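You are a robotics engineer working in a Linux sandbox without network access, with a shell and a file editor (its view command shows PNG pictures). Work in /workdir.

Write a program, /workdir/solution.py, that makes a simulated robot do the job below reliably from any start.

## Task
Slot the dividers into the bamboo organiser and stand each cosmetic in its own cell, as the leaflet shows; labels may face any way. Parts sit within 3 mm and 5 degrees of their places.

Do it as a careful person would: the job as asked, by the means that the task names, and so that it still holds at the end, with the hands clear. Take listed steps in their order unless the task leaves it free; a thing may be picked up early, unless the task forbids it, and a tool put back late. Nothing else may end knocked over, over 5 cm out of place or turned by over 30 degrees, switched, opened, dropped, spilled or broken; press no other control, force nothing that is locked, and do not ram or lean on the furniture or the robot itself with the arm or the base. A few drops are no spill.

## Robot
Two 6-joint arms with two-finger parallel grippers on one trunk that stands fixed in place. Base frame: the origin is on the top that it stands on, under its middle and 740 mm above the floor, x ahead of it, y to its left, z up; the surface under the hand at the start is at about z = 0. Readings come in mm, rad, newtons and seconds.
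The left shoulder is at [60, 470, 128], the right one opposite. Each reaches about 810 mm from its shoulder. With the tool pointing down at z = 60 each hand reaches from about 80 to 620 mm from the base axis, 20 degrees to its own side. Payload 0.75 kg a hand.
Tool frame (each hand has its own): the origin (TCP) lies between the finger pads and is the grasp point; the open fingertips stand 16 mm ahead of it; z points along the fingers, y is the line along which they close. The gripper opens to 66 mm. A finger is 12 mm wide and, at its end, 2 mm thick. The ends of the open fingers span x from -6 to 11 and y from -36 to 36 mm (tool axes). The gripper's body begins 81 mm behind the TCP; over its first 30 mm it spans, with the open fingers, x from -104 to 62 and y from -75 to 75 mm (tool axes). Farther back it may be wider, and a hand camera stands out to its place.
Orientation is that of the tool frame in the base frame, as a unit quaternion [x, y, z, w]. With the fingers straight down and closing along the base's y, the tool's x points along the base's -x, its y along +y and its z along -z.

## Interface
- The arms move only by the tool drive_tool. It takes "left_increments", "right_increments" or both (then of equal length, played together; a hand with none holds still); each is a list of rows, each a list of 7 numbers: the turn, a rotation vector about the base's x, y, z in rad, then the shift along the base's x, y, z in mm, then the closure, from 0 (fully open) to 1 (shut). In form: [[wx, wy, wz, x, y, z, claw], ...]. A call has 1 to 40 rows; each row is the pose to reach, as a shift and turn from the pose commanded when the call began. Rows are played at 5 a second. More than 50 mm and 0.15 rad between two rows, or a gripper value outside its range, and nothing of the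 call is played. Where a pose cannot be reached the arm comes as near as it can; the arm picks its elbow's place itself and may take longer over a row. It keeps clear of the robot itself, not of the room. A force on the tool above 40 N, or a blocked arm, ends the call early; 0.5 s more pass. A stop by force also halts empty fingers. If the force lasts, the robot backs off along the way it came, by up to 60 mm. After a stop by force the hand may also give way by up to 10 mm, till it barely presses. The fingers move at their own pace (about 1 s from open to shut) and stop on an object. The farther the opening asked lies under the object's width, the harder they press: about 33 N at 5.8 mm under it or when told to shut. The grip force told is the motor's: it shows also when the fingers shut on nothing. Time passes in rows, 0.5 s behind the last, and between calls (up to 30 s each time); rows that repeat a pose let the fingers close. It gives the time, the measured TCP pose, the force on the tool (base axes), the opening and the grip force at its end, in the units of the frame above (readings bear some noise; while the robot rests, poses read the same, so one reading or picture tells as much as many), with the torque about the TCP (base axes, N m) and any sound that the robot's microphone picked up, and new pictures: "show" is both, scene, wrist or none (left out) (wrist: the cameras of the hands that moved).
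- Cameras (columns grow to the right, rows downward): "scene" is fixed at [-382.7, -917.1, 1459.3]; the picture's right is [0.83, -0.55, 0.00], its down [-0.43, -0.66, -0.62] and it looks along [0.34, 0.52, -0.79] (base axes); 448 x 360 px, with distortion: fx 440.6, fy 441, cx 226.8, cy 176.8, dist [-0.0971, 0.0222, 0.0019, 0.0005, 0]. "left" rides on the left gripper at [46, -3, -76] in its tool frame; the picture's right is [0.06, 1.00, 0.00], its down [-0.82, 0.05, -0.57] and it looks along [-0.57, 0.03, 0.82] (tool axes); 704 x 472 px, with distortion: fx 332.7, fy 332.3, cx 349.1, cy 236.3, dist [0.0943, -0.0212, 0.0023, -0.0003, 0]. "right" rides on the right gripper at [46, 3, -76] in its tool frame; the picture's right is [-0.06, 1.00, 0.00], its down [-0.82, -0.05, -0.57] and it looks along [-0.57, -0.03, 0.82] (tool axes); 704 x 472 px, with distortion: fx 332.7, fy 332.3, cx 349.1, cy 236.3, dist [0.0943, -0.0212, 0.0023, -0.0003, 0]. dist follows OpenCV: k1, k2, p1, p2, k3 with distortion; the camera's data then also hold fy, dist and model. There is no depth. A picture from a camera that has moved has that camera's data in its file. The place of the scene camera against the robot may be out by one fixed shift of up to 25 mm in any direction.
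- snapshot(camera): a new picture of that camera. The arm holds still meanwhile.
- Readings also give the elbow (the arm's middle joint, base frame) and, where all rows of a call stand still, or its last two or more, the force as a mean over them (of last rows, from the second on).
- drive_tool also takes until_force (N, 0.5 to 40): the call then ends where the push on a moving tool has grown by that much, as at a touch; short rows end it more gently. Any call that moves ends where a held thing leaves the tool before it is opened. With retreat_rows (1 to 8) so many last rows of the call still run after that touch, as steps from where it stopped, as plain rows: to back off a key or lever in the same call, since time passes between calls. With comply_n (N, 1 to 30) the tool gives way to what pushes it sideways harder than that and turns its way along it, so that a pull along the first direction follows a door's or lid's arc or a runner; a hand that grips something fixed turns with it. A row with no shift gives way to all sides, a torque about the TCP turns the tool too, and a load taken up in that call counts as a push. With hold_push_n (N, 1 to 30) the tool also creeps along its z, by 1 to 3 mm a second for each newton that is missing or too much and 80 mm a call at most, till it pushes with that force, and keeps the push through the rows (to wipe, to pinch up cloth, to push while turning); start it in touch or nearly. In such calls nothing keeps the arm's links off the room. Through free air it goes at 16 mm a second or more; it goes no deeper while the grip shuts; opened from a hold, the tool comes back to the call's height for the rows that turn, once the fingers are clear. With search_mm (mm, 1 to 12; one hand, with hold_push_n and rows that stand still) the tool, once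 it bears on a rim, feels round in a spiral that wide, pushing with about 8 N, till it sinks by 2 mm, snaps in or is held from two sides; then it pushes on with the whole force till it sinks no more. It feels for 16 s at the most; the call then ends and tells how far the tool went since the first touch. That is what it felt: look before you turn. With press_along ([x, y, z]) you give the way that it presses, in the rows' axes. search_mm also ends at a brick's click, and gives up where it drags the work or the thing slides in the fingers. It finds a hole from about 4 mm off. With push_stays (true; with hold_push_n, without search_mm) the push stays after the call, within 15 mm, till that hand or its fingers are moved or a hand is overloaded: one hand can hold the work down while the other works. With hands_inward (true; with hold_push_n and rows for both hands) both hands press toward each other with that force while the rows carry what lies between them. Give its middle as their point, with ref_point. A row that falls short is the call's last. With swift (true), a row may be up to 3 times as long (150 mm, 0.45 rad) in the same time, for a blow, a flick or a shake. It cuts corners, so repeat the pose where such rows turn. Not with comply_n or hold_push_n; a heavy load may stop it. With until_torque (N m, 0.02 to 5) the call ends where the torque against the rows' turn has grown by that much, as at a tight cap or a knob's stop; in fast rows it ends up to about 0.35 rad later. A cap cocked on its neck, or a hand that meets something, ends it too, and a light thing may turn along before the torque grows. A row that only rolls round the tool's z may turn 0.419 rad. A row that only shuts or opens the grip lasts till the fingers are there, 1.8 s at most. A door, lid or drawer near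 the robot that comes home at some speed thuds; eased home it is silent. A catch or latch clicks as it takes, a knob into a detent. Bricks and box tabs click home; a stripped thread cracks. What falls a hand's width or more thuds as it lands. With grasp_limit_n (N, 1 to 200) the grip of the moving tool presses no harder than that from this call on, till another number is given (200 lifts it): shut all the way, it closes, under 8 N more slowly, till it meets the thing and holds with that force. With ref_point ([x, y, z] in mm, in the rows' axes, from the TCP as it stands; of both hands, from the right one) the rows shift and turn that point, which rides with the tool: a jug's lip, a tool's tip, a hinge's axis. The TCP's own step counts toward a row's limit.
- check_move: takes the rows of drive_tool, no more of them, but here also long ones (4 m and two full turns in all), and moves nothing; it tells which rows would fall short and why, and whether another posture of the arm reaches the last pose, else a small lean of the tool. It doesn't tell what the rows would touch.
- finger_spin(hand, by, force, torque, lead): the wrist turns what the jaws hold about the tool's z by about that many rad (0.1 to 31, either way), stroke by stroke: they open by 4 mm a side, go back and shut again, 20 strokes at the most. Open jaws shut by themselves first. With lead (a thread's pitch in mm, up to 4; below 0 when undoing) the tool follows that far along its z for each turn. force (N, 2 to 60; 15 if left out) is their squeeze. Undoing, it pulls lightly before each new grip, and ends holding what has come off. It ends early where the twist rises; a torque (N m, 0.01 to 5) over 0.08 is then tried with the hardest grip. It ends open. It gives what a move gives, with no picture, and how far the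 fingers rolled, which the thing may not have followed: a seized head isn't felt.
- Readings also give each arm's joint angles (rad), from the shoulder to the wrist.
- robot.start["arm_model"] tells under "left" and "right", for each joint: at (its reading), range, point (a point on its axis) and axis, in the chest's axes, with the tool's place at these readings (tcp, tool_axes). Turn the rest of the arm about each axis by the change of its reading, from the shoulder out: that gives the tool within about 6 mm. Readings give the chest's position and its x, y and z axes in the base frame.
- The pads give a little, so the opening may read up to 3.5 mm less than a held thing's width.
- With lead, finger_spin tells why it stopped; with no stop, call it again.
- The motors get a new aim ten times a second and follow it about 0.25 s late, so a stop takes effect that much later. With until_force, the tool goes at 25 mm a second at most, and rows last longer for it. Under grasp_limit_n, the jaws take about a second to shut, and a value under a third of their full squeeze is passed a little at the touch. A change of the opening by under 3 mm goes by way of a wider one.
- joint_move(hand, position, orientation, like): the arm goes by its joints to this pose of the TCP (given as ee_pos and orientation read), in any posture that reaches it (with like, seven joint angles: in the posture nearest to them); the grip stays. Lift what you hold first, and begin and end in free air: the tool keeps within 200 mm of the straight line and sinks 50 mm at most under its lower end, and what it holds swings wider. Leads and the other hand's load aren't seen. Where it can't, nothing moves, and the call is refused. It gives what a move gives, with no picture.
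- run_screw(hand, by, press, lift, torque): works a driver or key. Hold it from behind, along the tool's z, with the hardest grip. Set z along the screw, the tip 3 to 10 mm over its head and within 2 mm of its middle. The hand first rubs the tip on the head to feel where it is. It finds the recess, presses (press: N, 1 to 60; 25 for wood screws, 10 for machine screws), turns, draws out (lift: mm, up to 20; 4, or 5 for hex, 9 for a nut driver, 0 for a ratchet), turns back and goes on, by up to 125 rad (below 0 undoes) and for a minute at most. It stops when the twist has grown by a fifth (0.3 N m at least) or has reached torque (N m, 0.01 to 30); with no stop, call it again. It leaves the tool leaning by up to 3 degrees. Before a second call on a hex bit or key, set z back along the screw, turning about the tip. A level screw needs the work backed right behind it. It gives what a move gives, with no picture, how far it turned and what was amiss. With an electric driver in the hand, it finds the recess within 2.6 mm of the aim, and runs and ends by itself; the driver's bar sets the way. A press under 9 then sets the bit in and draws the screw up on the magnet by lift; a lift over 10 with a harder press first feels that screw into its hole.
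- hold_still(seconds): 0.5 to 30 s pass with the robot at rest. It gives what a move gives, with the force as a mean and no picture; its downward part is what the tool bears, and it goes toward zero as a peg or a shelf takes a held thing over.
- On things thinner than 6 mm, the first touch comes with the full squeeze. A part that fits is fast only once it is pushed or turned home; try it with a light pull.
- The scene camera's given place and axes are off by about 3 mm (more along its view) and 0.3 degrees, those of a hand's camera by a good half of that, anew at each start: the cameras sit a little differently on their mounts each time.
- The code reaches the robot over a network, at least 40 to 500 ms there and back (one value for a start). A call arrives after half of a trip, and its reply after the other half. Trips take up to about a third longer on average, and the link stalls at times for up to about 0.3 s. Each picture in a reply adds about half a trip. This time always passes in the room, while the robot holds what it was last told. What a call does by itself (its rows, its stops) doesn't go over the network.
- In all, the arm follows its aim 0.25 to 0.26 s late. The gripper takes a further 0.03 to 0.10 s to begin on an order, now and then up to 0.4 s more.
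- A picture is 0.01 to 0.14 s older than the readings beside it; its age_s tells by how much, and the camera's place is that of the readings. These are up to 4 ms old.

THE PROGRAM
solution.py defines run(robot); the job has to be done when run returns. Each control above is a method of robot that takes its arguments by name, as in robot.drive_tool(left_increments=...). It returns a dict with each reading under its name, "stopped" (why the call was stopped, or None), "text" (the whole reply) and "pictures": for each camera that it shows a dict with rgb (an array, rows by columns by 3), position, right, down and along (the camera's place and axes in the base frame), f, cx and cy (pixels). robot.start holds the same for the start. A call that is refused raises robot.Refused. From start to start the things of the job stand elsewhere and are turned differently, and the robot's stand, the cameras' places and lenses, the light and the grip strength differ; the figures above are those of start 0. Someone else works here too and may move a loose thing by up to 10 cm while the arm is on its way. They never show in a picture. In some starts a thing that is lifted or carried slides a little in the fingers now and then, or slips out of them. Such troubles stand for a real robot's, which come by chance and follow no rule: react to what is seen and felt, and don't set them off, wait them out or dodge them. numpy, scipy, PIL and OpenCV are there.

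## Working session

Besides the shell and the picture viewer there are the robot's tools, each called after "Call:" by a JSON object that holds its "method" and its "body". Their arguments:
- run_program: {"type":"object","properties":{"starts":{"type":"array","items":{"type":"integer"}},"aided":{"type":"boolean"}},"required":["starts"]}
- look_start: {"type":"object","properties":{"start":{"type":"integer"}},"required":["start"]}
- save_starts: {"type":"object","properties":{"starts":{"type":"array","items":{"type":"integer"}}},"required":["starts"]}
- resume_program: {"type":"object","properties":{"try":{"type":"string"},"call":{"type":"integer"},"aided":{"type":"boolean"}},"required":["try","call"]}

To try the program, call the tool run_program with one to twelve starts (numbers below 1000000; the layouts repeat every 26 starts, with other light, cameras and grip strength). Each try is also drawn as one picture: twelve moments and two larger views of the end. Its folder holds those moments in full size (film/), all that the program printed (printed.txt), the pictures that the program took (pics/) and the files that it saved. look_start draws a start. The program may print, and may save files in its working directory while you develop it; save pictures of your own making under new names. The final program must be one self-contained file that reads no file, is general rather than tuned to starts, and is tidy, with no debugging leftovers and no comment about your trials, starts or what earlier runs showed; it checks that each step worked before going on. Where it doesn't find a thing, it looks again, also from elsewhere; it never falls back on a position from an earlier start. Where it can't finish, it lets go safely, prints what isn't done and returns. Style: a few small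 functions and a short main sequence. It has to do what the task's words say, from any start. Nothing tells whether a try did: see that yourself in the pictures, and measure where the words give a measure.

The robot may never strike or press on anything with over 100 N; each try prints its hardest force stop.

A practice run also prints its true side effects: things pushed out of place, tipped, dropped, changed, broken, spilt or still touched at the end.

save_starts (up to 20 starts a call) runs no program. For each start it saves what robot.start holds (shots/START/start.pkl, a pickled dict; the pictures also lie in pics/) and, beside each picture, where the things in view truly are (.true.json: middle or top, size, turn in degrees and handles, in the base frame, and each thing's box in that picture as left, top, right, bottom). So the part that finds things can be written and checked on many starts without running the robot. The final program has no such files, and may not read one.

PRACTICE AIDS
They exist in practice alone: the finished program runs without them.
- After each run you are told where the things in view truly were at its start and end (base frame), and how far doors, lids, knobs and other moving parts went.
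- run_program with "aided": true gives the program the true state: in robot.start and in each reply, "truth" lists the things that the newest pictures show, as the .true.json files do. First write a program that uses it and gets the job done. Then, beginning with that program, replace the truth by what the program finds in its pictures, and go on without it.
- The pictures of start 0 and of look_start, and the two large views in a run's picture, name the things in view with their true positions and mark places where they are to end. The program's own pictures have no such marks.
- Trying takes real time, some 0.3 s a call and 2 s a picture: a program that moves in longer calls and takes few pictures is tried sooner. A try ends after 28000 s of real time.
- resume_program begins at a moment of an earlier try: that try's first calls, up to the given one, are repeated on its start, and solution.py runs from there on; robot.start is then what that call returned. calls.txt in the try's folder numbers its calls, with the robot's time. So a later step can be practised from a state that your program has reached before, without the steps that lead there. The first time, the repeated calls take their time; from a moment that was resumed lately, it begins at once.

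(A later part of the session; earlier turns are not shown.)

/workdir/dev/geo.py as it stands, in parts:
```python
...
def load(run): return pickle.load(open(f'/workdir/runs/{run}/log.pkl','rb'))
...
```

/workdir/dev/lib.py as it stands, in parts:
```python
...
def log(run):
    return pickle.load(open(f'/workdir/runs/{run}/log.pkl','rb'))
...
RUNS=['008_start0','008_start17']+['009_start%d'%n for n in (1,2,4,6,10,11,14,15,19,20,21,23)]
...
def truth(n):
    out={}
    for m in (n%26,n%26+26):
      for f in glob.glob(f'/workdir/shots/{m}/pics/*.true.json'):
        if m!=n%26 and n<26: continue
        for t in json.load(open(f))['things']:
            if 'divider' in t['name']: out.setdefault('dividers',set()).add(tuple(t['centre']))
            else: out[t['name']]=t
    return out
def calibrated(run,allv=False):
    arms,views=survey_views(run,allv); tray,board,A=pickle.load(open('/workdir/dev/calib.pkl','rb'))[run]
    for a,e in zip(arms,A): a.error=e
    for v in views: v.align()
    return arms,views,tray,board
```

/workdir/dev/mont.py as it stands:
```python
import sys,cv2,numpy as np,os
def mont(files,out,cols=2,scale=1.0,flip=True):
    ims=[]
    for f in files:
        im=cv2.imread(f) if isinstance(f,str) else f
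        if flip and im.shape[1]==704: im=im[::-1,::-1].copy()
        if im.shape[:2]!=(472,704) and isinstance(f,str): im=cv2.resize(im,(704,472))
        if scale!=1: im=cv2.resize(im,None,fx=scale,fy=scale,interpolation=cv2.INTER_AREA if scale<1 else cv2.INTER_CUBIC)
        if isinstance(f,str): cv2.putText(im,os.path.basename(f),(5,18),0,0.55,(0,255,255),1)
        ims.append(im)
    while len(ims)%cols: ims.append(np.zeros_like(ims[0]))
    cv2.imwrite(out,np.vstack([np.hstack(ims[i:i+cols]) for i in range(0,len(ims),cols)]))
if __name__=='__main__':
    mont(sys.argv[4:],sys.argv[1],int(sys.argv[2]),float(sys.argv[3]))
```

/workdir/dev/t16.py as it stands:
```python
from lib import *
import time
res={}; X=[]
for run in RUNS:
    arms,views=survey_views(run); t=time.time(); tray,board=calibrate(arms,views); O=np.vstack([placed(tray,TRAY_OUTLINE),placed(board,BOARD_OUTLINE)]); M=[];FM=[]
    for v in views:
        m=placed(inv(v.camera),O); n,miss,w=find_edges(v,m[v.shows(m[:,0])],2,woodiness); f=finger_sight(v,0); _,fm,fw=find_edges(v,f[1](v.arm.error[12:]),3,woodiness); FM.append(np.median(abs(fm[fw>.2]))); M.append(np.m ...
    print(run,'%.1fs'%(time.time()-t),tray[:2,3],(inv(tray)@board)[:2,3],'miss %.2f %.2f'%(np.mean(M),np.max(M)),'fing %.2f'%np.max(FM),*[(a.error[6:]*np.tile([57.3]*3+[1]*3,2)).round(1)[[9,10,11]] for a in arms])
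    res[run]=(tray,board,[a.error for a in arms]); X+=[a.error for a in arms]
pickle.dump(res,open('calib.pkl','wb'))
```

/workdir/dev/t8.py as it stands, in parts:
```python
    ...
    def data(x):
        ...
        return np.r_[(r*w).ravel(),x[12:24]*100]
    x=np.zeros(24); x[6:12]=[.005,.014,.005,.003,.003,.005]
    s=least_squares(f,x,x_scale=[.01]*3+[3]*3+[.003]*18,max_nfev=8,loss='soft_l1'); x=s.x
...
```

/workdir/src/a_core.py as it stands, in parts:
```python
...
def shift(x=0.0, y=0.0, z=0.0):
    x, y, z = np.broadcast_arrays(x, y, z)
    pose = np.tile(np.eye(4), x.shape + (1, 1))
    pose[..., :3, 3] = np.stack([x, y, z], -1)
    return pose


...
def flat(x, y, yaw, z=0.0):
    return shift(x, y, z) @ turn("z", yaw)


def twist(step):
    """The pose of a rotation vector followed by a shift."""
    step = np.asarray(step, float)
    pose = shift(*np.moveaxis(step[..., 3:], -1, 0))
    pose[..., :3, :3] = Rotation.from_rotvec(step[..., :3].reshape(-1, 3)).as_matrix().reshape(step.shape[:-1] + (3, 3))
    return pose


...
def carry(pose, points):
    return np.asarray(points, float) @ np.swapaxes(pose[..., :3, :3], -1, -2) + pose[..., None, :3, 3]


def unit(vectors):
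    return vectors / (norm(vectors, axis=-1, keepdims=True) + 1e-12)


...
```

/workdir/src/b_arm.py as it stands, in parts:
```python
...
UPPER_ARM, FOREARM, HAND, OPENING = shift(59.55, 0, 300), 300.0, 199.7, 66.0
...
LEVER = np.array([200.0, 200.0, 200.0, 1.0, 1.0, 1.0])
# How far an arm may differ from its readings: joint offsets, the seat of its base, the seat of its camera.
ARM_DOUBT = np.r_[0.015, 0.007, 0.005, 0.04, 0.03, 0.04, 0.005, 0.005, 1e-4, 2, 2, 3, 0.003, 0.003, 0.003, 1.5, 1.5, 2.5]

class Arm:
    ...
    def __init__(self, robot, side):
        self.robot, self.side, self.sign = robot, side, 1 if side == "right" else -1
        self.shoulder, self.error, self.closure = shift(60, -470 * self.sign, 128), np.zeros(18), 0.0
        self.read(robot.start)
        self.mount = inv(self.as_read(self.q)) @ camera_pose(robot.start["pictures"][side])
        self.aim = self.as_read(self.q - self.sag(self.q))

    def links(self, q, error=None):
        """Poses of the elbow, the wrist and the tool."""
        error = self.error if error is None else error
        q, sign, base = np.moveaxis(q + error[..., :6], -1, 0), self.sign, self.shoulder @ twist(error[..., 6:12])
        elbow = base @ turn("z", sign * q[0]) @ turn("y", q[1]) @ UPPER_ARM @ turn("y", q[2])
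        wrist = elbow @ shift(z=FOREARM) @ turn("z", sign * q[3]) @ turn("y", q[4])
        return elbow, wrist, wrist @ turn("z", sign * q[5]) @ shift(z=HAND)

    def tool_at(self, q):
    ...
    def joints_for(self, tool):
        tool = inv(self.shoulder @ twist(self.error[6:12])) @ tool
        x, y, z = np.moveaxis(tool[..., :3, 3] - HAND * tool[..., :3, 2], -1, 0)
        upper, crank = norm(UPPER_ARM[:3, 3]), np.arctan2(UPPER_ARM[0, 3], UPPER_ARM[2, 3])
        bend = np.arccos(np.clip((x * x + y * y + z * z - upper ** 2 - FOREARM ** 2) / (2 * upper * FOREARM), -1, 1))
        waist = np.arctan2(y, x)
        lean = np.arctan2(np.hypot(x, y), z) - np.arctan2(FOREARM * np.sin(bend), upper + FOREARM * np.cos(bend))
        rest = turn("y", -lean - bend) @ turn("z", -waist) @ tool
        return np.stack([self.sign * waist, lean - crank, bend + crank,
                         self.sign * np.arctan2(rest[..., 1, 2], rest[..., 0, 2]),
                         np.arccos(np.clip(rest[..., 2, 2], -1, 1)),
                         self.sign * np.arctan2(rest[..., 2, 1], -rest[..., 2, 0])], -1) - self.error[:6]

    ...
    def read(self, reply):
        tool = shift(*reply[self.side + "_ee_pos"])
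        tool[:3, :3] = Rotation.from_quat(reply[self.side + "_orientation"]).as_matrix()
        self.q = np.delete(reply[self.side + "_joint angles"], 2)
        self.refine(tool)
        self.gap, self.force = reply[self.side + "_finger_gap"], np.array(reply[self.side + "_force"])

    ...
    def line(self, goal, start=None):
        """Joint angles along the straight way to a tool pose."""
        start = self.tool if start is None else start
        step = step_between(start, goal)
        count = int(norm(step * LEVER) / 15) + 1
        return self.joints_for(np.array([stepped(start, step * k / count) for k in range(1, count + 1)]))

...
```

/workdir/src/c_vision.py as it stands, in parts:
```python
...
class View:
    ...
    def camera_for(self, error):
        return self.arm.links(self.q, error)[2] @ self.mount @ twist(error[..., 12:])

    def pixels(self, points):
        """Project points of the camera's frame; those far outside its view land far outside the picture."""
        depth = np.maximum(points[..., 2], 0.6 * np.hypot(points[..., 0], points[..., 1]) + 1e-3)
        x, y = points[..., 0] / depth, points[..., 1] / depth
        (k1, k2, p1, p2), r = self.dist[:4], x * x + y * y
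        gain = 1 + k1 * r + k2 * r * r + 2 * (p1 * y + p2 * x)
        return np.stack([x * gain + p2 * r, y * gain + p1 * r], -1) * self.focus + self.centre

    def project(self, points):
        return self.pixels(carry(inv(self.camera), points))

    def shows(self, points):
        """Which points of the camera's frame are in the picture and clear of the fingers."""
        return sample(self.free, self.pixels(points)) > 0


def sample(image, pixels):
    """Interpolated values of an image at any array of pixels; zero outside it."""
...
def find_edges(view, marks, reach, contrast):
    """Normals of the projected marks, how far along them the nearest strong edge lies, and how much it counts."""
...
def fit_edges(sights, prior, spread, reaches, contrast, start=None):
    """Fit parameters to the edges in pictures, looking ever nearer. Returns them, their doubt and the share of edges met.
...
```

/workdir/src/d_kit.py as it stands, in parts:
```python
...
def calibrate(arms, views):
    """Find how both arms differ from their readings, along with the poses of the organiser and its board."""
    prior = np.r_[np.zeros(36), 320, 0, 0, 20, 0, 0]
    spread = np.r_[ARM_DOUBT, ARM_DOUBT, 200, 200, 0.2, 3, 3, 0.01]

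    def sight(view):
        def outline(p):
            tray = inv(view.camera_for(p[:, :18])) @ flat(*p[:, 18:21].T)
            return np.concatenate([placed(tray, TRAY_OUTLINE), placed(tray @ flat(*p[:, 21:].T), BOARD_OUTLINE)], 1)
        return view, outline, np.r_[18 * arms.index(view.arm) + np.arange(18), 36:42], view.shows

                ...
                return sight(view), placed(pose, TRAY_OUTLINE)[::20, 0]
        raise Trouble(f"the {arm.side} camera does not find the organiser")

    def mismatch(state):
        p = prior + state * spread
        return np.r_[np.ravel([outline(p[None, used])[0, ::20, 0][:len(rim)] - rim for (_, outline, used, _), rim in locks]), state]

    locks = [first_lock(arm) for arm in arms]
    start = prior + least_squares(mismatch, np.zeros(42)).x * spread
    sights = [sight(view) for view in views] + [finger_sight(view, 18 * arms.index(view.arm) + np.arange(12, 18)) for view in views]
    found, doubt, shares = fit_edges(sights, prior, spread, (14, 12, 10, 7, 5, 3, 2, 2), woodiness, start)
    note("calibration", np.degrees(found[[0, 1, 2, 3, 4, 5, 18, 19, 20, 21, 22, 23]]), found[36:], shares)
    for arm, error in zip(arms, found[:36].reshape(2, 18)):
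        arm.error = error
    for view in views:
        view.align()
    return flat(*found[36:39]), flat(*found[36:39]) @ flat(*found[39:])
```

```bash
cd /workdir; python - <<'E'
s=open('src/b_arm.py').read()
s=s.replace('''joint offsets, the seat of its base, the seat of its camera.
ARM_DOUBT = np.r_[0.015, 0.007, 0.005, 0.04, 0.03, 0.04, 0.005, 0.005, 1e-4, 2, 2, 3, 0.003, 0.003, 0.003, 1.5, 1.5, 2.5]''',
'''joint offsets, then the seats of its base, its hand and its camera.
ARM_DOUBT = np.r_[0.015, 0.007, 0.005, 0.04, 0.03, 0.04, 0.005, 0.005, 1e-4, 2, 2, 3,
                  0.002, 0.002, 1e-4, 0.8, 0.8, 1.2, 0.003, 0.003, 0.003, 1.5, 1.5, 2.5]''')
s=s.replace("np.zeros(18)","np.zeros(24)").replace("shift(z=HAND)\n","shift(z=HAND) @ twist(error[..., 12:18])\n")
s=s.replace("twist(self.error[6:12])) @ tool\n","twist(self.error[6:12])) @ tool @ inv(twist(self.error[12:18]))\n")
open('src/b_arm.py','w').write(s)
s=open('src/c_vision.py').read().replace("error[..., 12:]","error[..., 18:]"); open('src/c_vision.py','w').write(s)
s=open('src/d_kit.py').read()
for a,b in (("np.zeros(36)","np.zeros(48)"),("p[:, :18]","p[:, :24]"),("p[:, 18:21]","p[:, 24:27]"),("p[:, 21:]","p[:, 27:]"),("18 * arms.index(view.arm) + np.arange(18), 36:42","24 * arms.index(view.arm) + np.arange(24), 48:54"),("np.zeros(42)","np.zeros(54)"),("18 * arms.index(view.arm) + np.arange(12, 18)","24 * arms.index(view.arm) + np.arange(18, 24)"),("18, 19, 20, 21, 22, 23]]), found[36:]","24, 25, 26, 27, 28, 29]]), found[48:]"),("found[:36].reshape(2, 18)","found[:48].reshape(2, 24)"),("found[36:39]","found[48:51]"),("found[39:]","found[51:]")):
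    assert a in s,a; s=s.replace(a,b)
open('src/d_kit.py','w').write(s)
s=open('dev/t16.py').read().replace("error[12:]","error[18:]").replace("a.error[6:]","a.error[12:]").replace("[[9,10,11]]","[[0,1,3,4,5,9,10,11]]")+"X=np.array(X)*np.r_[[57.3]*6,np.tile([57.3]*3+[1]*3,3)]; print(X.mean(0)); print(X.std(0))\n"; open('dev/t16.py','w').write(s)
E
cd dev; python t16.py | tr -s ' '
```

```text
008_start0 1.9s [294.95 16.41] [19.9 -0.02] miss 0.15 0.23 fing 0.18 [ 0.2 -0.1 0.4 -0.5 -0.1 0.2 0.2 -3.2] [-0.1 -0. -0. 0.4 1.2 -1.7 0.5 -2.2]
008_start17 1.6s [343.14 18.08] [19.93 0.01] miss 0.13 0.26 fing 0.21 [ 0.1 -0. -0.3 1. -0.2 0.4 -0.6 0.8] [-0.1 -0. -0.2 0.4 2.1 1.1 0.8 -2.2]
009_start1 1.7s [340.21 20.93] [19.77 -0.1 ] miss 0.21 0.46 fing 0.18 [ 0.1 -0.1 0.8 -0.5 0.1 -0.6 -0.9 -1.6] [-0. -0.1 -0.1 0.6 2.3 0.7 -1.4 0.6]
009_start2 1.6s [350.88 14.93] [19.99 0.11] miss 0.13 0.26 fing 0.19 [ 0.1 -0. 0.2 1.1 -0.3 -1.3 1.1 1.5] [-0. -0. -0.8 0.3 1.6 0.9 -0.8 -2.8]
009_start4 2.5s [301.87 69.9 ] [19.91 0.05] miss 0.11 0.16 fing 0.20 [ 0.1 -0. -0.4 0.7 1. 0.1 -0.1 -1.1] [-0. -0.1 -0.2 0. -1.1 0.7 -1.2 1.9]
009_start6 3.2s [294.91 70.97] [19.95 0.28] miss 0.13 0.27 fing 0.17 [ 0.1 -0. 0.5 0.8 0.4 -2.5 0.2 1.9] [-0. -0.1 -0.8 0.5 -0.7 -0.8 0.9 -2.1]
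009_start10 2.7s [294.7 66.72] [19.9 0.19] miss 0.13 0.20 fing 0.17 [ 0.1 0. -1.2 -0.6 1.1 2. 0.9 -0.3] [-0.1 0. -0.2 0.6 0.7 -1.7 0.1 -1.5]
009_start11 2.4s [350.09 15.24] [19.95 -0.03] miss 0.13 0.18 fing 0.20 [ 0.1 0. -0.4 -0.2 0.8 1.3 -1.7 -2. ] [-0.2 -0. 0.1 0.4 -0.4 1.4 1.4 1.3]
009_start14 1.8s [340.48 72.49] [19.99 0.22] miss 0.12 0.19 fing 0.15 [ 0.1 0. 0.3 0.8 -1.5 -0.8 0. 0.7] [-0. -0.1 -0.9 0.1 0.9 -0.3 -1.3 -3.7]
009_start15 1.7s [346.58 17.54] [19.98 0.09] miss 0.12 0.19 fing 0.22 [ 0.1 -0.1 -0.4 -0.4 -0.6 1.7 -0.5 4.8] [ 0. -0.1 0.2 0.1 -0.7 2. 0.1 -0.8]
009_start19 2.0s [339.66 70.23] [19.93 0.13] miss 0.11 0.18 fing 0.20 [ 0. -0.1 -0.6 -0.8 0.8 -1.9 -0.7 -1.8] [-0. 0. 0.3 0.6 -0.7 -0.5 1.5 1.9]
009_start20 2.5s [342.33 71.91] [19.96 0.26] miss 0.12 0.16 fing 0.19 [ 0. -0. 0.8 0.4 0.6 0.4 0.7 4.5] [-0.1 0. -0.5 1.1 -0.6 -0.8 -0.8 3.2]
009_start21 2.1s [294.55 66.8 ] [20.02 0.13] miss 0.13 0.21 fing 0.29 [ 0.1 -0.1 -0.9 0.9 0.6 -0.6 -1.5 1. ] [-0. -0. -0.4 -0.2 0.4 0.3 -1.4 5. ]
009_start23 2.5s [294.63 22.32] [19.86 0.09] miss 0.15 0.31 fing 0.25 [ 0.1 -0.1 1.2 0.6 -2.1 -1.3 0.2 0.6] [-0.1 -0.1 -0.7 0.3 0.4 -0. 0.2 -0.2]
[ 0.17 -0.02 0.01 -0.52 -0.03 -0.38 0.07 -0.03 -0. -0.01 0. 1.25 0.01 -0.04 -0. -0.15 0.3 0.2 -0.03 0.01 0.03 -0.06 -0.14 0.15]
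[0.64 0.31 0.27 2.08 1.31 2.19 0.21 0.29 0. 0.27 1.31 1.58 0.09 0.04 0. 0.56 0.52 1.01 0.08 0.11 0.1 1.19 0.91 2.34]
```

```bash
cd /workdir/dev; cat >> lib.py <<'E'
NAMES=['primer bottle','face mist','lip gloss','kabuki brush','red lipstick','pink lipstick','orange lipstick','blush stick','blue nail varnish','green nail varnish','yellow nail varnish']
def true_tray(n):
    d=min(truth(n)['dividers']); return flat(295+50*round((d[0]+92-295)/50),d[1]-245,0) if len(truth(n)['dividers'])<5 and (d[0]-203)%50==0 or len(truth(n)['dividers'])==5 else None
def rectified(v,O,U,W,ur,wr,S,grid=10,gam=.7):
    u=np.arange(ur[0],ur[1],1/S); w=np.arange(wr[1],wr[0],-1/S); P=np.array(O)+u[None,:,None]*np.array(U)+w[:,None,None]*np.array(W)
    im=cv2.remap(np.uint8(255*(v.rgb[:,:,::-1]/255)**gam),v.project(P.reshape(-1,3)).reshape(len(w),len(u),2).astype(np.float32),None,cv2.INTER_CUBIC); ov=im.copy()
    if grid:
      for a in range(int(np.ceil(ur[0]/grid))*grid,ur[1],grid):
        x=int(round((a-ur[0])*S)); cv2.line(ov,(x,0),(x,im.shape[0]),(0,255,255))
      for a in range(int(np.ceil(wr[0]/grid))*grid,wr[1],grid):
        y=int(round((wr[1]-a)*S)); cv2.line(ov,(0,y),(im.shape[1],y),(0,255,255)); cv2.putText(im,str(a),(0,y+3),0,.33,(0,255,0))
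    return cv2.addWeighted(im,.8,ov,.2,0)
E
cat > t21.py <<'E'
from lib import *
from mont import mont
best={n:[] for n in NAMES}
for run in RUNS:
    n=int(run.split('start')[1]); arms,views,tray,board=calibrated(run); T=truth(n); G=tray@inv(true_tray(n))
    for name in NAMES:
        t=T.get(name)
        if not t or t['tilt']: continue
        b=carry(G,[t['centre'][:2]+[t['foot_top_z'][0]]])[0]; h=t['size'][2]
        for v in views:
            d=v.camera[:3,3]-b-[0,0,h/2]; el=np.arctan2(d[2],np.hypot(*d[:2])); U=unit(np.cross([0,0,1.],d))
            P=b+np.array([-20,0,20])[:,None,None]*U+np.array([-10,h/2,h+10])[:,None]*[0,0,1.]
            if v.shows(carry(inv(v.camera),P.reshape(-1,3))).all(): best[name].append((np.cos(el)**2/norm(d),np.degrees(el),rectified(v,b,U,(0,0,1),(-26,26),(-20,130),3.3)))
        best[name]=sorted(best[name],key=lambda e:-e[0])[:3]
ims=[best[n][k][2] for k in range(2) for n in NAMES]; print([int(best[n][k][1]) for k in range(2) for n in NAMES])
mont(ims,'../v/a.png',11,1,False)
E
python t21.py
```

```text
[34, 37, 34, 35, 32, 30, 33, 36, 34, 33, 39, 32, 38, 34, 37, 39, 29, 30, 38, 30, 29, 39]
```

View /workdir/v/a.png

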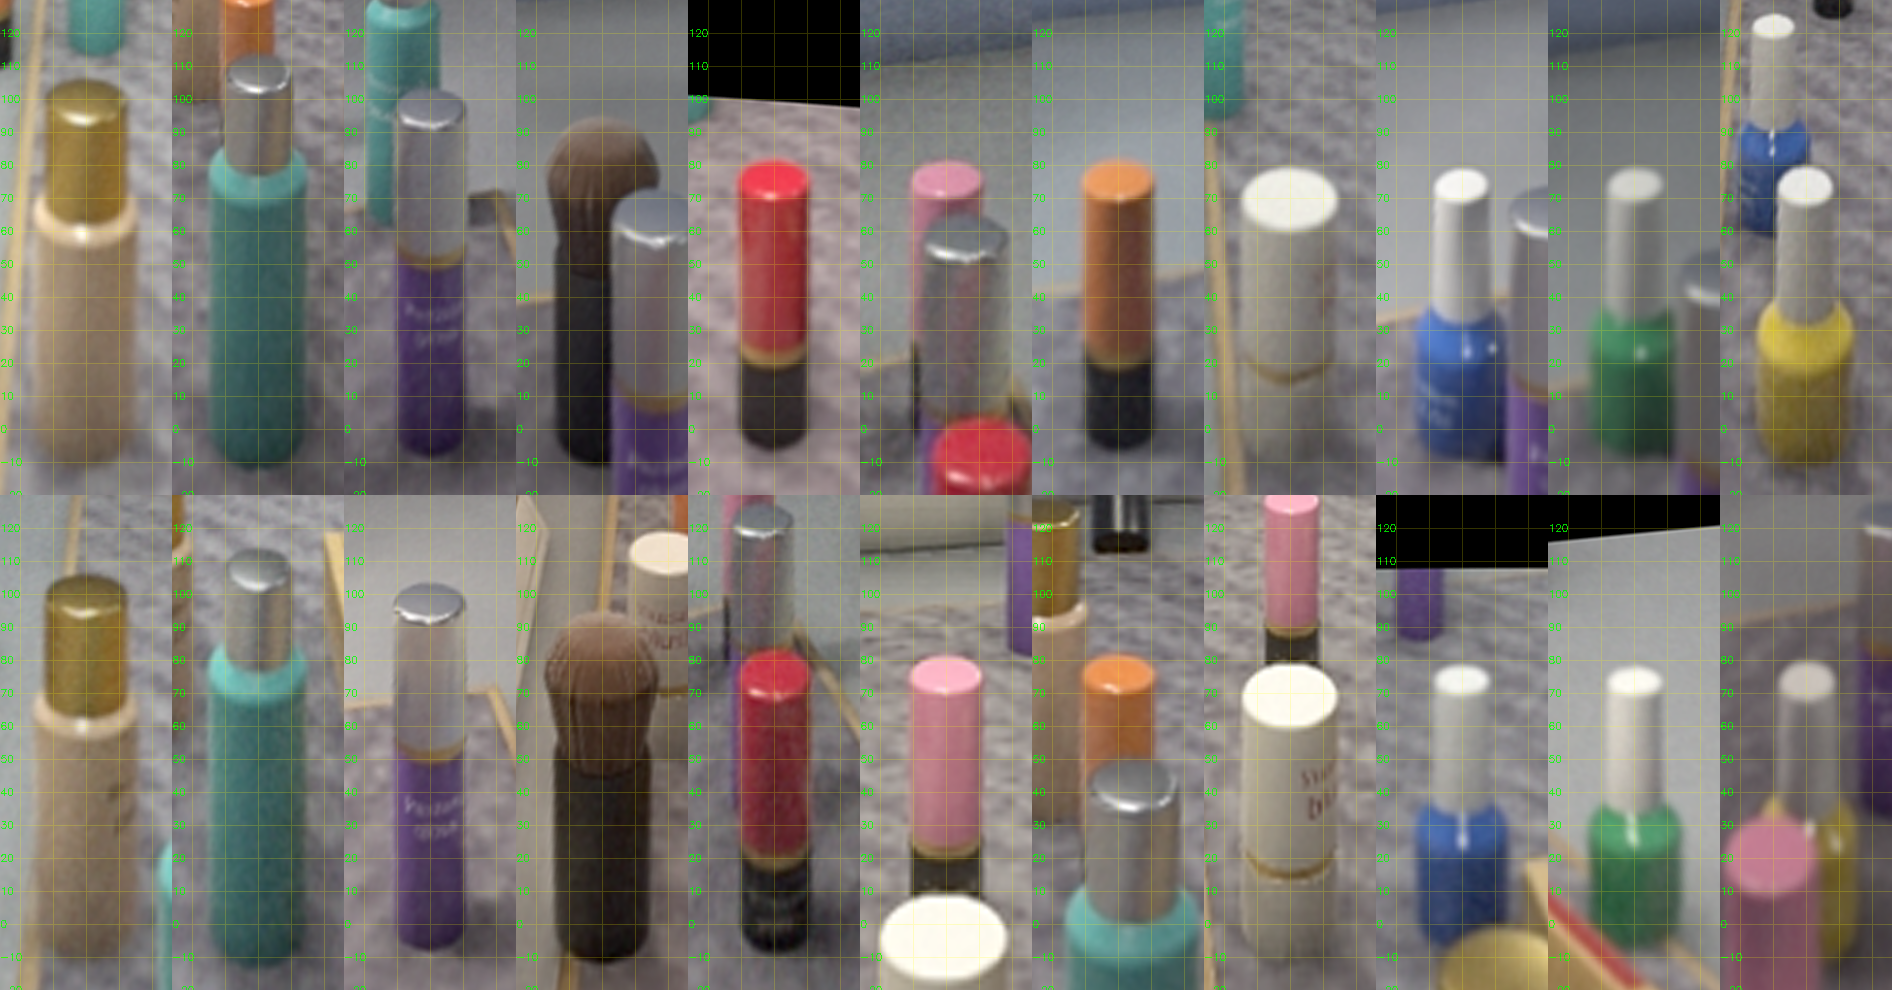

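```bash
cd /workdir; cat > src/e_things.py <<'E'
# ---------------------------------------------------------------- things

def lipstick(colour):
    return [(0, 26.5, 10.3, 10.3, "black"), (28, 75.5, 11, 11, colour)]


def varnish(colour):
    return [(0, 28, 14, 15, colour), (28, 37, 15, 10, colour), (37, 73.5, 9.5, 8, "white")]


# In the leaflet's order: rows from the back, each from the left. Sections: from, to, radius there, radius here, colour.
COSMETICS = {
    "primer": [(0, 67, 16, 16, "beige"), (70, 99, 12.5, 12.5, "gold")],
    "face mist": [(0, 80, 15, 15, "teal"), (83, 107, 10, 10, "silver")],
    "lip gloss": [(0, 56.5, 10.3, 10.3, "purple"), (58, 97, 11, 11, "silver")],
    "kabuki brush": [(0, 55, 15, 15, "black"), (55, 77, 14, 17, "brown"), (77, 88, 17, 9, "brown")],
    "red lipstick": lipstick("red"), "pink lipstick": lipstick("pink"), "orange lipstick": lipstick("orange"),
    "blush stick": [(0, 22.5, 13.7, 13.7, "white"), (24, 69.5, 14.5, 14.5, "white")],
    "blue nail varnish": varnish("blue"), "green nail varnish": varnish("green"), "yellow nail varnish": varnish("yellow")}


class Block:
    """A box-shaped thing; its pose is that of the middle of its underside."""

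    def __init__(self, name, pose, size):
        self.name, self.pose, self.half = name, pose, np.array(size) / 2

    def distance(self, points):
        beyond = np.abs(carry(inv(self.pose), points) - (0, 0, self.half[2])) - self.half
        return norm(np.maximum(beyond, 0), axis=-1) + np.minimum(beyond.max(-1), 0)


class Round:
    """A thing turned about its z axis; its pose is that of the middle of its foot."""

    def __init__(self, name, pose, sections):
        self.name, self.pose, self.sections = name, pose, sections
        self.height, self.radius = sections[-1][1], max(max(section[2:4]) for section in sections)

    def distance(self, points):
        x, y, z = np.moveaxis(carry(inv(self.pose), points), -1, 0)
        off_axis, nearest = np.hypot(x, y), np.inf
        for low, high, lower, upper, _ in self.sections:
            out, past = off_axis - np.interp(z, (low, high), (lower, upper)), np.maximum(low - z, z - high)
            nearest = np.minimum(nearest, np.hypot(np.maximum(out, 0), np.maximum(past, 0)) + np.minimum(np.maximum(out, past), 0))
        return nearest

    def outline(self, pose):
        """Marks on the flanks and rings for a stack of poses in the camera's frame."""
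        eye, marks = inv(pose)[:, :3, 3], []
        facing, away = np.arctan2(eye[:, 1:2], eye[:, :1]), np.hypot(eye[:, 1:2], eye[:, :1])
        for low, high, lower, upper, _ in self.sections:
            slope, z = (upper - lower) / (high - low), np.arange(low + 3, high - 1, 4.0)
            flank = np.arccos(np.clip((lower + slope * (eye[:, 2:] - low)) / away, -1, 1))
            marks += [around(facing + side * flank, lower + slope * (z - low), z, 0, slope, 1) for side in (-1, 1)]
            ring = facing + np.linspace(-np.pi, np.pi, 16, endpoint=False)
            marks += [around(ring, radius, level, 1 / radius, 0, 0) for radius, level in ((lower, low), (upper, high))]
        marks = np.concatenate(marks, 1)
        return carry(pose, marks.reshape(len(pose), -1, 3)).reshape(marks.shape)


def around(angle, radius, z, *along):
    """Marks at cylinder coordinates, on edges that run along the given change of those."""
    steps = 0.1 * np.array([(0, 0, 0), along, (0, -1, 0)])
    angle, radius, z = (value[..., None] + step for value, step in zip(np.broadcast_arrays(angle, radius, z), steps.T))
    return np.stack([radius * np.cos(angle), radius * np.sin(angle), z], -1)


def clearance(things, points):
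    return np.min([thing.distance(points) for thing in things] + [np.full(points.shape[:-1], 999.0)], 0)


def in_sight(view, points, things):
    """Which points a picture shows, unhidden by the things."""
    rays = points[:, None] + unit(view.camera[:3, 3] - points)[:, None] * np.geomspace(2.5, 170, 20)[:, None]
    return view.shows(carry(inv(view.camera), points)) & (clearance(things, rays).min(1) > -0.3)
E
cd dev; cat > t22.py <<'E'
from lib import *
KEY=dict(zip(NAMES,COSMETICS)); data={}
for run in RUNS:
    n=int(run.split('start')[1]); arms,views,tray,board=calibrated(run); T=truth(n); G=tray@inv(true_tray(n))
    things={KEY[k]:Round(KEY[k],G@shift(*t['centre'][:2],t['foot_top_z'][0]),COSMETICS[KEY[k]]) for k,t in T.items() if k in KEY and not t['tilt']}
    allt=list(things.values())+[Block('tray',tray@shift(z=8),(144,188,40))]; out=[]
    for name,th in things.items():
        S=[]
        for v in views:
            m=th.outline((inv(v.camera)@th.pose)[None])[0]; ok=in_sight(v,carry(v.camera,m[:,0]),allt)
            if ok.sum()>10: S.append((v,lambda p,v=v,th=th:th.outline(inv(v.camera)@th.pose@shift(*p.T)),np.arange(3),lambda P,ok=ok:ok))
        p,d,sh=fit_edges(S,np.zeros(3),[3,3,1],(4,3,2,2),any_change); out.append(np.r_[p,len(S),sh.mean()]); th.pose=th.pose@shift(p[0],p[1],0)
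        for v,o,u,s in S:
            m=o(np.zeros((1,3)))[0]; nrm,miss,w=find_edges(v,m,3,any_change)
            px=((v.pixels(m[:,2])-v.pixels(m[:,0]))*nrm).sum(1)*10; loc=carry(inv(th.pose)@v.camera,m[:,0]); dz=((v.pixels(m[:,0]+(inv(v.camera)@th.pose)[:3,2])-v.pixels(m[:,0]))*nrm).sum(1)
            data.setdefault(name.split()[-1],[]).append(np.c_[miss,w*s(0),px,dz,loc[:,2],np.hypot(loc[:,0],loc[:,1])])
    out=np.array(out); print(run,out.mean(0),out.std(0),out.min(0)[3:])
    pickle.dump({k:t.pose for k,t in things.items()},open(f'/tmp/{run}.poses','wb'))
for k,D in data.items():
    D=np.array(D); print(k); i=0
    for low,high,lo,up,c in next(v for n,v in COSMETICS.items() if n.endswith(k)):
        nz=len(np.arange(low+3,high-1,4.)); F=np.concatenate([D[:,i:i+nz],D[:,i+nz:i+2*nz]]); i+=2*nz
        print('  flank',c,np.array([np.median((F[:,j,5]-F[:,j,0]/F[:,j,2])[F[:,j,1]>.3]) for j in range(nz)]).round(1))
        for z,r in((low,lo),(high,up)):
            R=D[:,i:i+16].reshape(-1,6); i+=16; R=R[R[:,1]>.3]
            if len(R)<30: continue
            f=least_squares(lambda x:R[:,0]+x[0]*R[:,2]-x[1]*R[:,3],[0,0],loss='cauchy',f_scale=.5); print('    ring',z,r,'->',round(z+f.x[1],1),round(r+f.x[0],1),len(R),'in %.2f'%(abs(f.fun)<.7).mean())
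E
python t22.py | tr -s ' '
```

```text
008_start0 [-0.02 -0.14 0.53 7.3 0.75] [0.29 0.33 0.84 1.49 0.05] [5. 0.65]
008_start17 [-0.08 -0.07 0.38 9. 0.75] [0.29 0.17 0.89 1.56 0.05] [5. 0.69]
009_start1 [ 0.03 -0.23 0.63 8.67 0.77] [0.11 0.25 0.95 1.89 0.04] [6. 0.72]
009_start2 [-0.18 -0.21 0.51 8.7 0.76] [0.25 0.21 0.62 1.73 0.08] [6. 0.61]
009_start4 [-0.08 -0.28 0.81 9.2 0.77] [0.09 0.18 0.85 2.27 0.07] [5. 0.67]
009_start6 [-0.17 -0.07 0.66 8.7 0.78] [0.33 0.17 0.68 1.95 0.05] [5. 0.7]
009_start10 [-0.17 -0.29 0.44 8.7 0.76] [0.3 0.34 0.73 1.85 0.04] [6. 0.69]
009_start11 [-0.01 -0.05 0.46 9. 0.76] [0.22 0.23 0.57 1.73 0.04] [7. 0.66]
009_start14 [-0.12 0.1 0.45 7.4 0.8 ] [0.22 0.23 0.88 1.11 0.03] [6. 0.74]
009_start15 [-0.03 -0.08 0.7 8.25 0.76] [0.3 0.22 0.75 1.64 0.05] [6. 0.68]
009_start19 [-0.08 -0.15 0.68 7.6 0.76] [0.37 0.24 0.78 1.02 0.05] [6. 0.7]
009_start20 [-0.12 -0.11 0.5 9.11 0.74] [0.19 0.23 0.66 1.91 0.04] [5. 0.69]
009_start21 [ 0.06 -0.08 0.76 7.88 0.78] [0.16 0.21 0.7 1.36 0.06] [6. 0.67]
009_start23 [-0.27 -0.01 0.83 7.11 0.75] [0.26 0.25 0.72 2.13 0.03] [4. 0.71]
primer
 flank beige [15.7 15.8 15.8 15.8 15.8 15.7 15.8 15.7 15.7 15.8 15.7 15.7 15.7 15.7 15.7 15.8]
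 ring 0 16 -> 1.1 15.7 590 in 0.68
 ring 67 16 -> 66.3 15.7 692 in 0.71
 flank gold [12.6 12.7 12.7 12.6 12.7 12.6 12.5]
 ring 70 12.5 -> 69.7 12.7 614 in 0.91
 ring 99 12.5 -> 99.8 12.3 835 in 0.63
mist
 flank teal [14.6 14.6 14.7 14.7 14.7 14.7 14.7 14.8 14.9 14.8 14.8 14.9 14.8 14.8 14.8 14.8 14.8 14.8 14.8]
 ring 0 15 -> 1.5 14.7 688 in 0.75
 ring 80 15 -> 78.7 14.6 916 in 0.74
 flank silver [10.3 10.4 10.4 10.4 10. ]
 ring 83 10 -> 83.6 10.3 636 in 0.90
 ring 107 10 -> 107.7 9.3 987 in 0.58
gloss
 flank purple [10.4 10.5 10.5 10.5 10.5 10.5 10.6 10.7 10.6 10.5 10.5 10.5 10.6 10.8]
 ring 0 10.3 -> 1.0 10.6 595 in 0.90
 ring 56.5 10.3 -> 56.5 10.9 476 in 0.72
 flank silver [11. 11.1 11.1 11.1 11. 11. 10.9 10.8 10. ]
 ring 58 11 -> 56.6 10.9 553 in 0.71
 ring 97 11 -> 97.7 10.4 1024 in 0.68
brush
 flank black [14.3 14.3 14.4 14.5 14.5 14.5 14.5 14.6 14.6 14.6 14.6 14.7 14.7]
 ring 0 15 -> 1.2 14.5 890 in 0.91
 ring 55 15 -> 53.4 14.7 588 in 0.42
 flank brown [14. 14.4 15.1 15.9 16.7]
 ring 55 14 -> 56.2 13.6 560 in 0.58
 ring 77 17 -> 77.8 17.3 812 in 0.53
 flank brown [16.8 14.3]
 ring 77 17 -> 77.8 17.3 812 in 0.53
 ring 88 9 -> 88.7 10.7 620 in 0.55
lipstick
 flank black [10.5 10.5 10.5 10.6 10.8 11. ]
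 ring 0 10.3 -> 1.3 10.7 2282 in 0.86
 ring 26.5 10.3 -> 26.2 10.7 1713 in 0.68
 flank red [10.6 10.7 10.7 10.8 10.8 10.8 10.8 10.8 10.8 10.8 10.9]
 ring 28 11 -> 26.4 10.7 2228 in 0.69
 ring 75.5 11 -> 75.6 10.7 3336 in 0.80
stick
 flank black [14.5 14.6 14.5 14.3 14. 14.5]
 ring 0 10.3 -> 1.2 11.1 648 in 0.76
 ring 26.5 10.3 -> 28.5 10.5 727 in 0.74
 flank red [14.6 14.5 14.5 14.4 14.4 14.4 14.3 14.1 14.1 14.4 14.4]
 ring 28 11 -> 28.6 10.6 949 in 0.65
 ring 75.5 11 -> 75.5 10.7 1086 in 0.91
varnish
 flank blue [13.8 13.9 13.9 13.9 14. 14.1]
 ring 0 14 -> 1.3 14.0 1682 in 0.68
 ring 28 15 -> 29.8 14.3 2707 in 0.72
 flank blue [13.6 11.2]
 ring 28 15 -> 29.8 14.3 2707 in 0.72
 ring 37 10 -> 38.6 9.1 2467 in 0.82
 flank white [9.1 9. 8.9 8.8 8.7 8.6 8.4 8.2 8. ]
 ring 37 9.5 -> 38.4 9.0 2062 in 0.89
 ring 73.5 8 -> 73.6 7.9 3307 in 0.90
```

```bash
cd /workdir; python - <<'E'
s=open('src/e_things.py').read()
a=s.index('def lipstick'); b=s.index('class Block')
s=s[:a]+'''def lipstick(colour):
    return [(1.3, 26.2, 10.6, 10.7, "black"), (26.4, 75.6, 10.8, 10.8, colour)]


def varnish(colour):
    return [(1.3, 29.8, 13.9, 14.3, colour), (29.8, 38.5, 14.3, 9.1, colour), (38.5, 73.6, 9.1, 7.9, "white")]


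# In the leaflet's order: rows from the back, each from the left. A section has two heights, their radii and a colour.
COSMETICS = {
    "primer": [(1.1, 66.3, 15.8, 15.8, "beige"), (69.7, 99.8, 12.6, 12.4, "gold")],
    "face mist": [(1.5, 78.7, 14.8, 14.8, "teal"), (83.6, 107.7, 10.3, 9.8, "silver")],
    "lip gloss": [(1, 56.5, 10.6, 10.7, "purple"), (56.6, 97.7, 11, 10.6, "silver")],
    "kabuki brush": [(1.2, 54, 14.4, 14.7, "black"), (56, 77.8, 13.6, 17.2, "brown"), (77.8, 88.7, 17.2, 10.7, "brown")],
    "red lipstick": lipstick("red"), "pink lipstick": lipstick("pink"), "orange lipstick": lipstick("orange"),
    "blush stick": [(1.2, 23, 14.4, 14.4, "white"), (23, 69.6, 14.4, 14.4, "white")],
    "blue nail varnish": varnish("blue"), "green nail varnish": varnish("green"), "yellow nail varnish": varnish("yellow")}


'''+s[b:]
open('src/e_things.py','w').write(s)
E
cd dev; cat > t23.py <<'E'
from lib import *
rows={}; refs=[]; rng=np.random.default_rng(0)
for run in RUNS:
    arms,views,tray,board=calibrated(run); things={k:Round(k,p,COSMETICS[k]) for k,p in pickle.load(open(f'/tmp/{run}.poses','rb')).items()}
    allt=list(things.values())+[Block('tray',tray@shift(z=8),(144,188,40))]
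    for v in views:
        g=np.stack(np.meshgrid(np.arange(-130,131,10.),np.arange(-350,351,10.),[8.]),-1).reshape(-1,3); F=carry(board,g); F=F[in_sight(v,F,allt)]; felt=sample(v.rgb,v.project(F))
        g=np.stack(np.meshgrid(np.arange(-290,-160,10.),np.arange(-400,351,10.),[0.]),-1).reshape(-1,3); Tb=carry(board,g); Tb=Tb[in_sight(v,Tb,allt)]; tab=sample(v.rgb,v.project(Tb))
        ref=np.median(felt,0) if len(F)>30 else np.full(3,np.nan); refs.append(np.r_[RUNS.index(run),v.arm.sign,ref,np.median(tab,0) if len(Tb)>30 else np.full(3,np.nan),len(F)])
        def add(c,px): rows.setdefault(c,[]).append(np.c_[px,np.tile(ref,(len(px),1)),np.full(len(px),len(refs)-1)])
        add('felt',felt[::10]); add('table',tab[::5])
        free=np.argwhere(v.free)[rng.integers(0,v.free.sum(),300)]; add('all',v.rgb[free[:,0],free[:,1]])
        for th in things.values():
            eye=(inv(th.pose)@v.camera)[:3,3]; f=np.arctan2(eye[1],eye[0])
            for lo,hi,r0,r1,c in th.sections:
                t=rng.uniform(.15,.85,12); P=carry(th.pose,around(f+rng.uniform(-.8,.8,12),r0+t*(r1-r0),lo+t*(hi-lo),0,0,1)[:,0]); P=P[in_sight(v,P,allt)]
                if np.hypot(*eye[:2])>.3*eye[2]: add(c,sample(v.rgb,v.project(P)))
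            P=carry(th.pose,np.c_[rng.uniform(-4,4,(4,2)),np.full(4,th.height)]); add(c+'_top',sample(v.rgb,v.project(P[in_sight(v,P,allt)])))
pickle.dump(({k:np.vstack(r) for k,r in rows.items()},np.array(refs)),open('colours.pkl','wb'))
E
python t23.py; cat > t24.py <<'E'
from lib import *
rows,refs=pickle.load(open('colours.pkl','rb'))
def feat(c): L=np.log(c+8); return np.stack([L[...,0]-L[...,1],L[...,2]-L[...,1],L.mean(-1)],-1)
for r in range(0,14,2):
    R=refs[(refs[:,0]==r)&(refs[:,1]==1)]; print(r,np.nanmean(R[:,2:5],0),np.nanstd(feat(R[:,2:5]),0),np.nanmean(feat(R[:,5:8])-feat(R[:,2:5]),0),R[:,-1].min())
im=np.zeros((900,1800,3),np.uint8)
for k,D in rows.items():
    D=D[~np.isnan(D[:,3])]; c=D[:,:3]/D[:,3:6]*[105,98,112]; f=feat(c)
    q=np.percentile(f,[16,50,84],axis=0); print(k,len(D),np.median(c,0).round(),q[1],(q[2]-q[0])/2)
    for x,col in list(zip(f,c))[::max(1,len(f)//(20000 if k=='all' else 1200))]:
        col=tuple(float(v) for v in np.clip(col[::-1]/col.max()*255,0,255)); 
        cv2.circle(im,(int(350+x[0]*280),int(330-x[1]*350)),1 if k!='all' else 0,col,-1); cv2.circle(im,(int(1250+(x[0]-x[1])*250),int(1500-x[2]*260)),1 if k!='all' else 0,col,-1)
cv2.imwrite('../v/a.png',im)
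E
python t24.py | tr -s ' '
```

```text
0 [74.25 69.42 75.94] [0. 0.02 0.1 ] [-0.09 -0.07 0.46] 373.0
2 [98.87 90.87 95.69] [0.01 0.02 0.06] [-0.08 -0.08 0.44] 385.0
4 [78.98 70.35 78.23] [0.01 0.02 0.08] [-0.1 -0.08 0.48] 289.0
6 [86.03 80.87 85.81] [0. 0.02 0.09] [-0.09 -0.09 0.43] 287.0
8 [113.85 100.3 105.55] [0.01 0.02 0.06] [-0.09 -0.08 0.41] 276.0
10 [77.69 71.34 78.22] [0.01 0.03 0.04] [-0.09 -0.08 0.46] 237.0
12 [73.45 66.95 72.48] [0.01 0.03 0.08] [-0.09 -0.09 0.51] 316.0
felt 14725 [105. 98. 112.] [0.06 0.13 4.72] [0.03 0.05 0.23]
table 15748 [167. 172. 184.] [-0.03 0.06 5.21] [0.02 0.03 0.15]
all 66600 [125. 121. 130.] [0.01 0.06 4.89] [0.08 0.09 0.41]
beige 917 [118. 95. 80.] [ 0.2 -0.17 4.65] [0.03 0.05 0.23]
gold 667 [107. 78. 34.] [ 0.28 -0.68 4.3 ] [0.06 0.11 0.16]
gold_top 199 [147. 118. 64.] [ 0.2 -0.6 4.71] [0.03 0.11 0.38]
teal 1117 [ 51. 100. 103.] [-0.61 0.02 4.49] [0.09 0.04 0.26]
silver 1613 [93. 91. 95.] [0.03 0.06 4.62] [0.06 0.06 0.16]
silver_top 524 [147. 149. 162.] [-0.02 0.06 5.07] [0.02 0.05 0.46]
purple 998 [59. 40. 87.] [0.33 0.69 4.21] [0.06 0.1 0.27]
black 3935 [27. 25. 28.] [0.05 0.07 3.55] [0.07 0.08 0.35]
brown 1793 [67. 53. 47.] [ 0.25 -0.11 4.14] [0.09 0.09 0.34]
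brown_top 290 [139. 106. 91.] [ 0.24 -0.12 4.77] [0.05 0.06 0.18]
red 774 [121. 36. 45.] [1.08 0.17 4.2 ] [0.36 0.1 0.29]
red_top 288 [218. 42. 63.] [1.51 0.32 4.54] [0.43 0.15 0.3 ]
pink_top 245 [289. 178. 228.] [0.49 0.24 5.47] [0.08 0.04 0.13]
orange_top 308 [288. 161. 81.] [ 0.58 -0.65 5.1 ] [0.11 0.2 0.22]
white 4423 [133. 133. 135.] [0.01 0.01 4.95] [0.02 0.04 0.31]
white_top 1129 [280. 284. 293.] [-0.01 0.02 5.68] [0.02 0.04 0.13]
green 1574 [ 52. 104. 75.] [-0.66 -0.32 4.4 ] [0.2 0.09 0.29]
yellow 1594 [156. 134. 51.] [ 0.15 -0.87 4.73] [0.02 0.26 0.36]
pink 745 [152. 91. 118.] [0.52 0.24 4.83] [0.06 0.04 0.28]
orange 894 [142. 76. 43.] [ 0.61 -0.5 4.47] [0.06 0.17 0.25]
blue 2107 [ 42. 64. 123.] [-0.33 0.64 4.36] [0.18 0.13 0.3 ]
```

View /workdir/v/a.png

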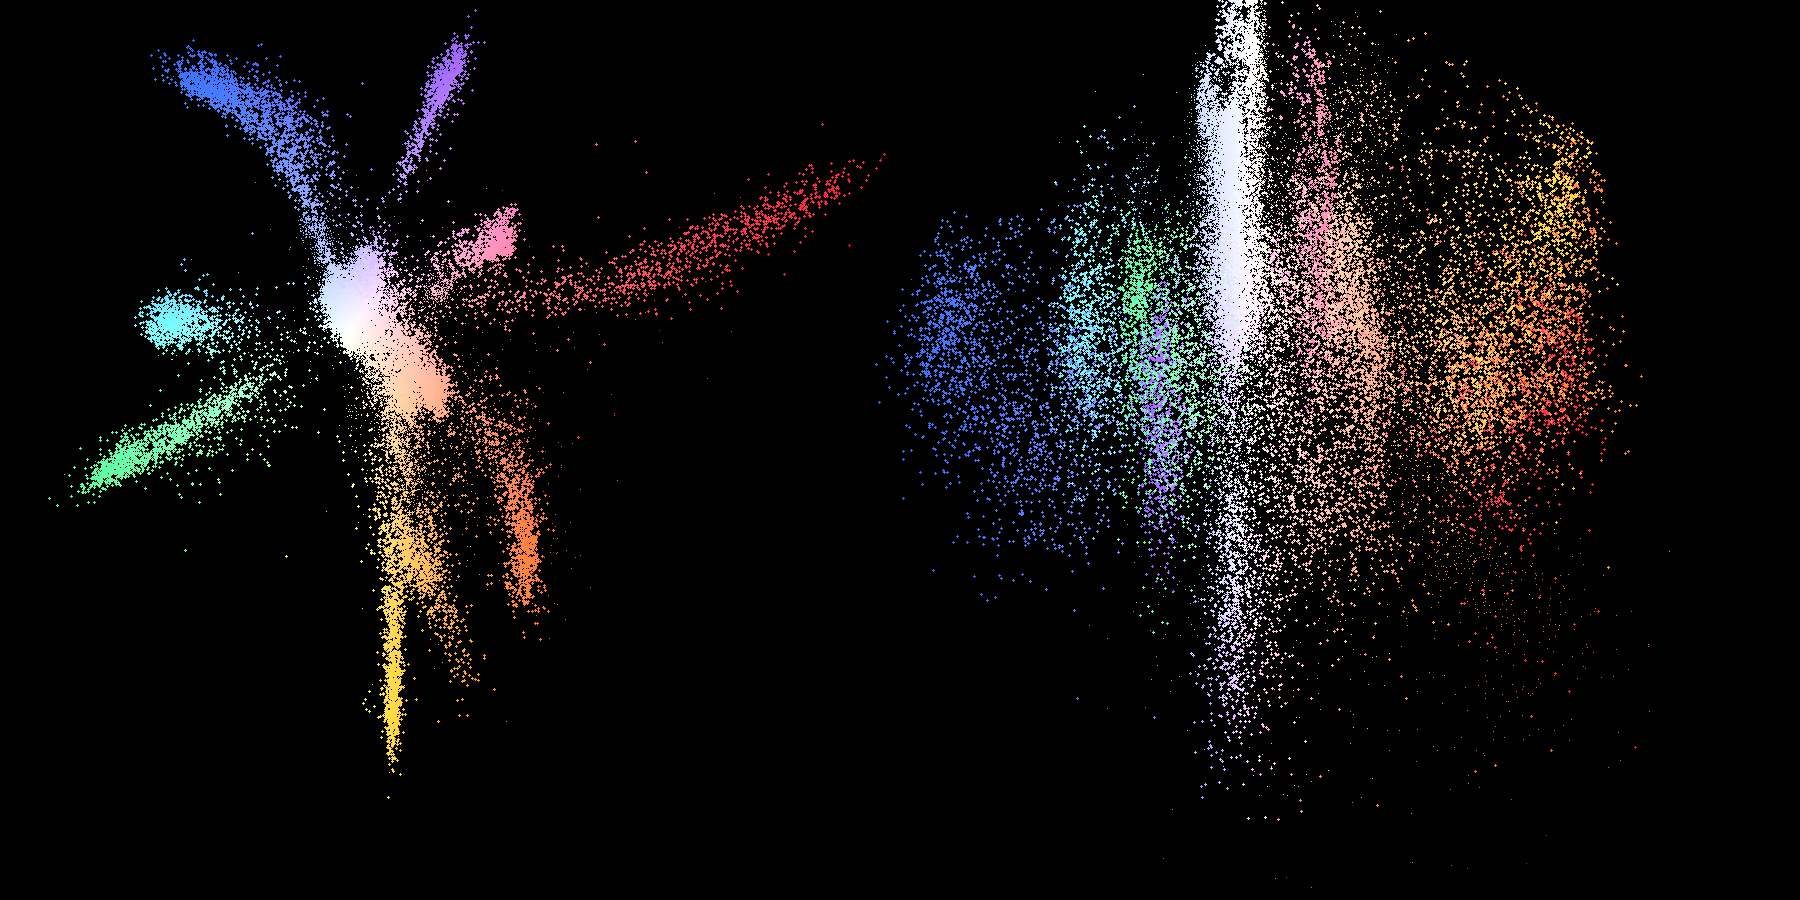

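```bash
cd /workdir/dev; cat > t25.py <<'E'
from lib import *
from mont import mont
def lab(im,ur,S,g=20):
    for a in range(int(np.ceil(ur[0]/g))*g,ur[1],g): cv2.putText(im,str(a),(int((a-ur[0])*S)-10,im.shape[0]-3),0,.33,(0,255,0))
    return im
arms,views,tray,board=calibrated('009_start1'); ims=[]
O=carry(tray,[(95,-520,0)])[0]
for k in (12,13,14,15):
    ims.append(lab(rectified(views[k],O+[0,0,90],tray[:3,0],tray[:3,1],(-150,150),(-130,150),1.6,20),(-150,150),1.6,40))
for k in (12,13,14,15):
    ims.append(lab(rectified(views[k],O,tray[:3,0],tray[:3,1],(-150,150),(-130,150),1.6,20),(-150,150),1.6,40))
mont(ims,'../v/a.png',4,1,False)
E
python t25.py
```

```text
(no output)
```

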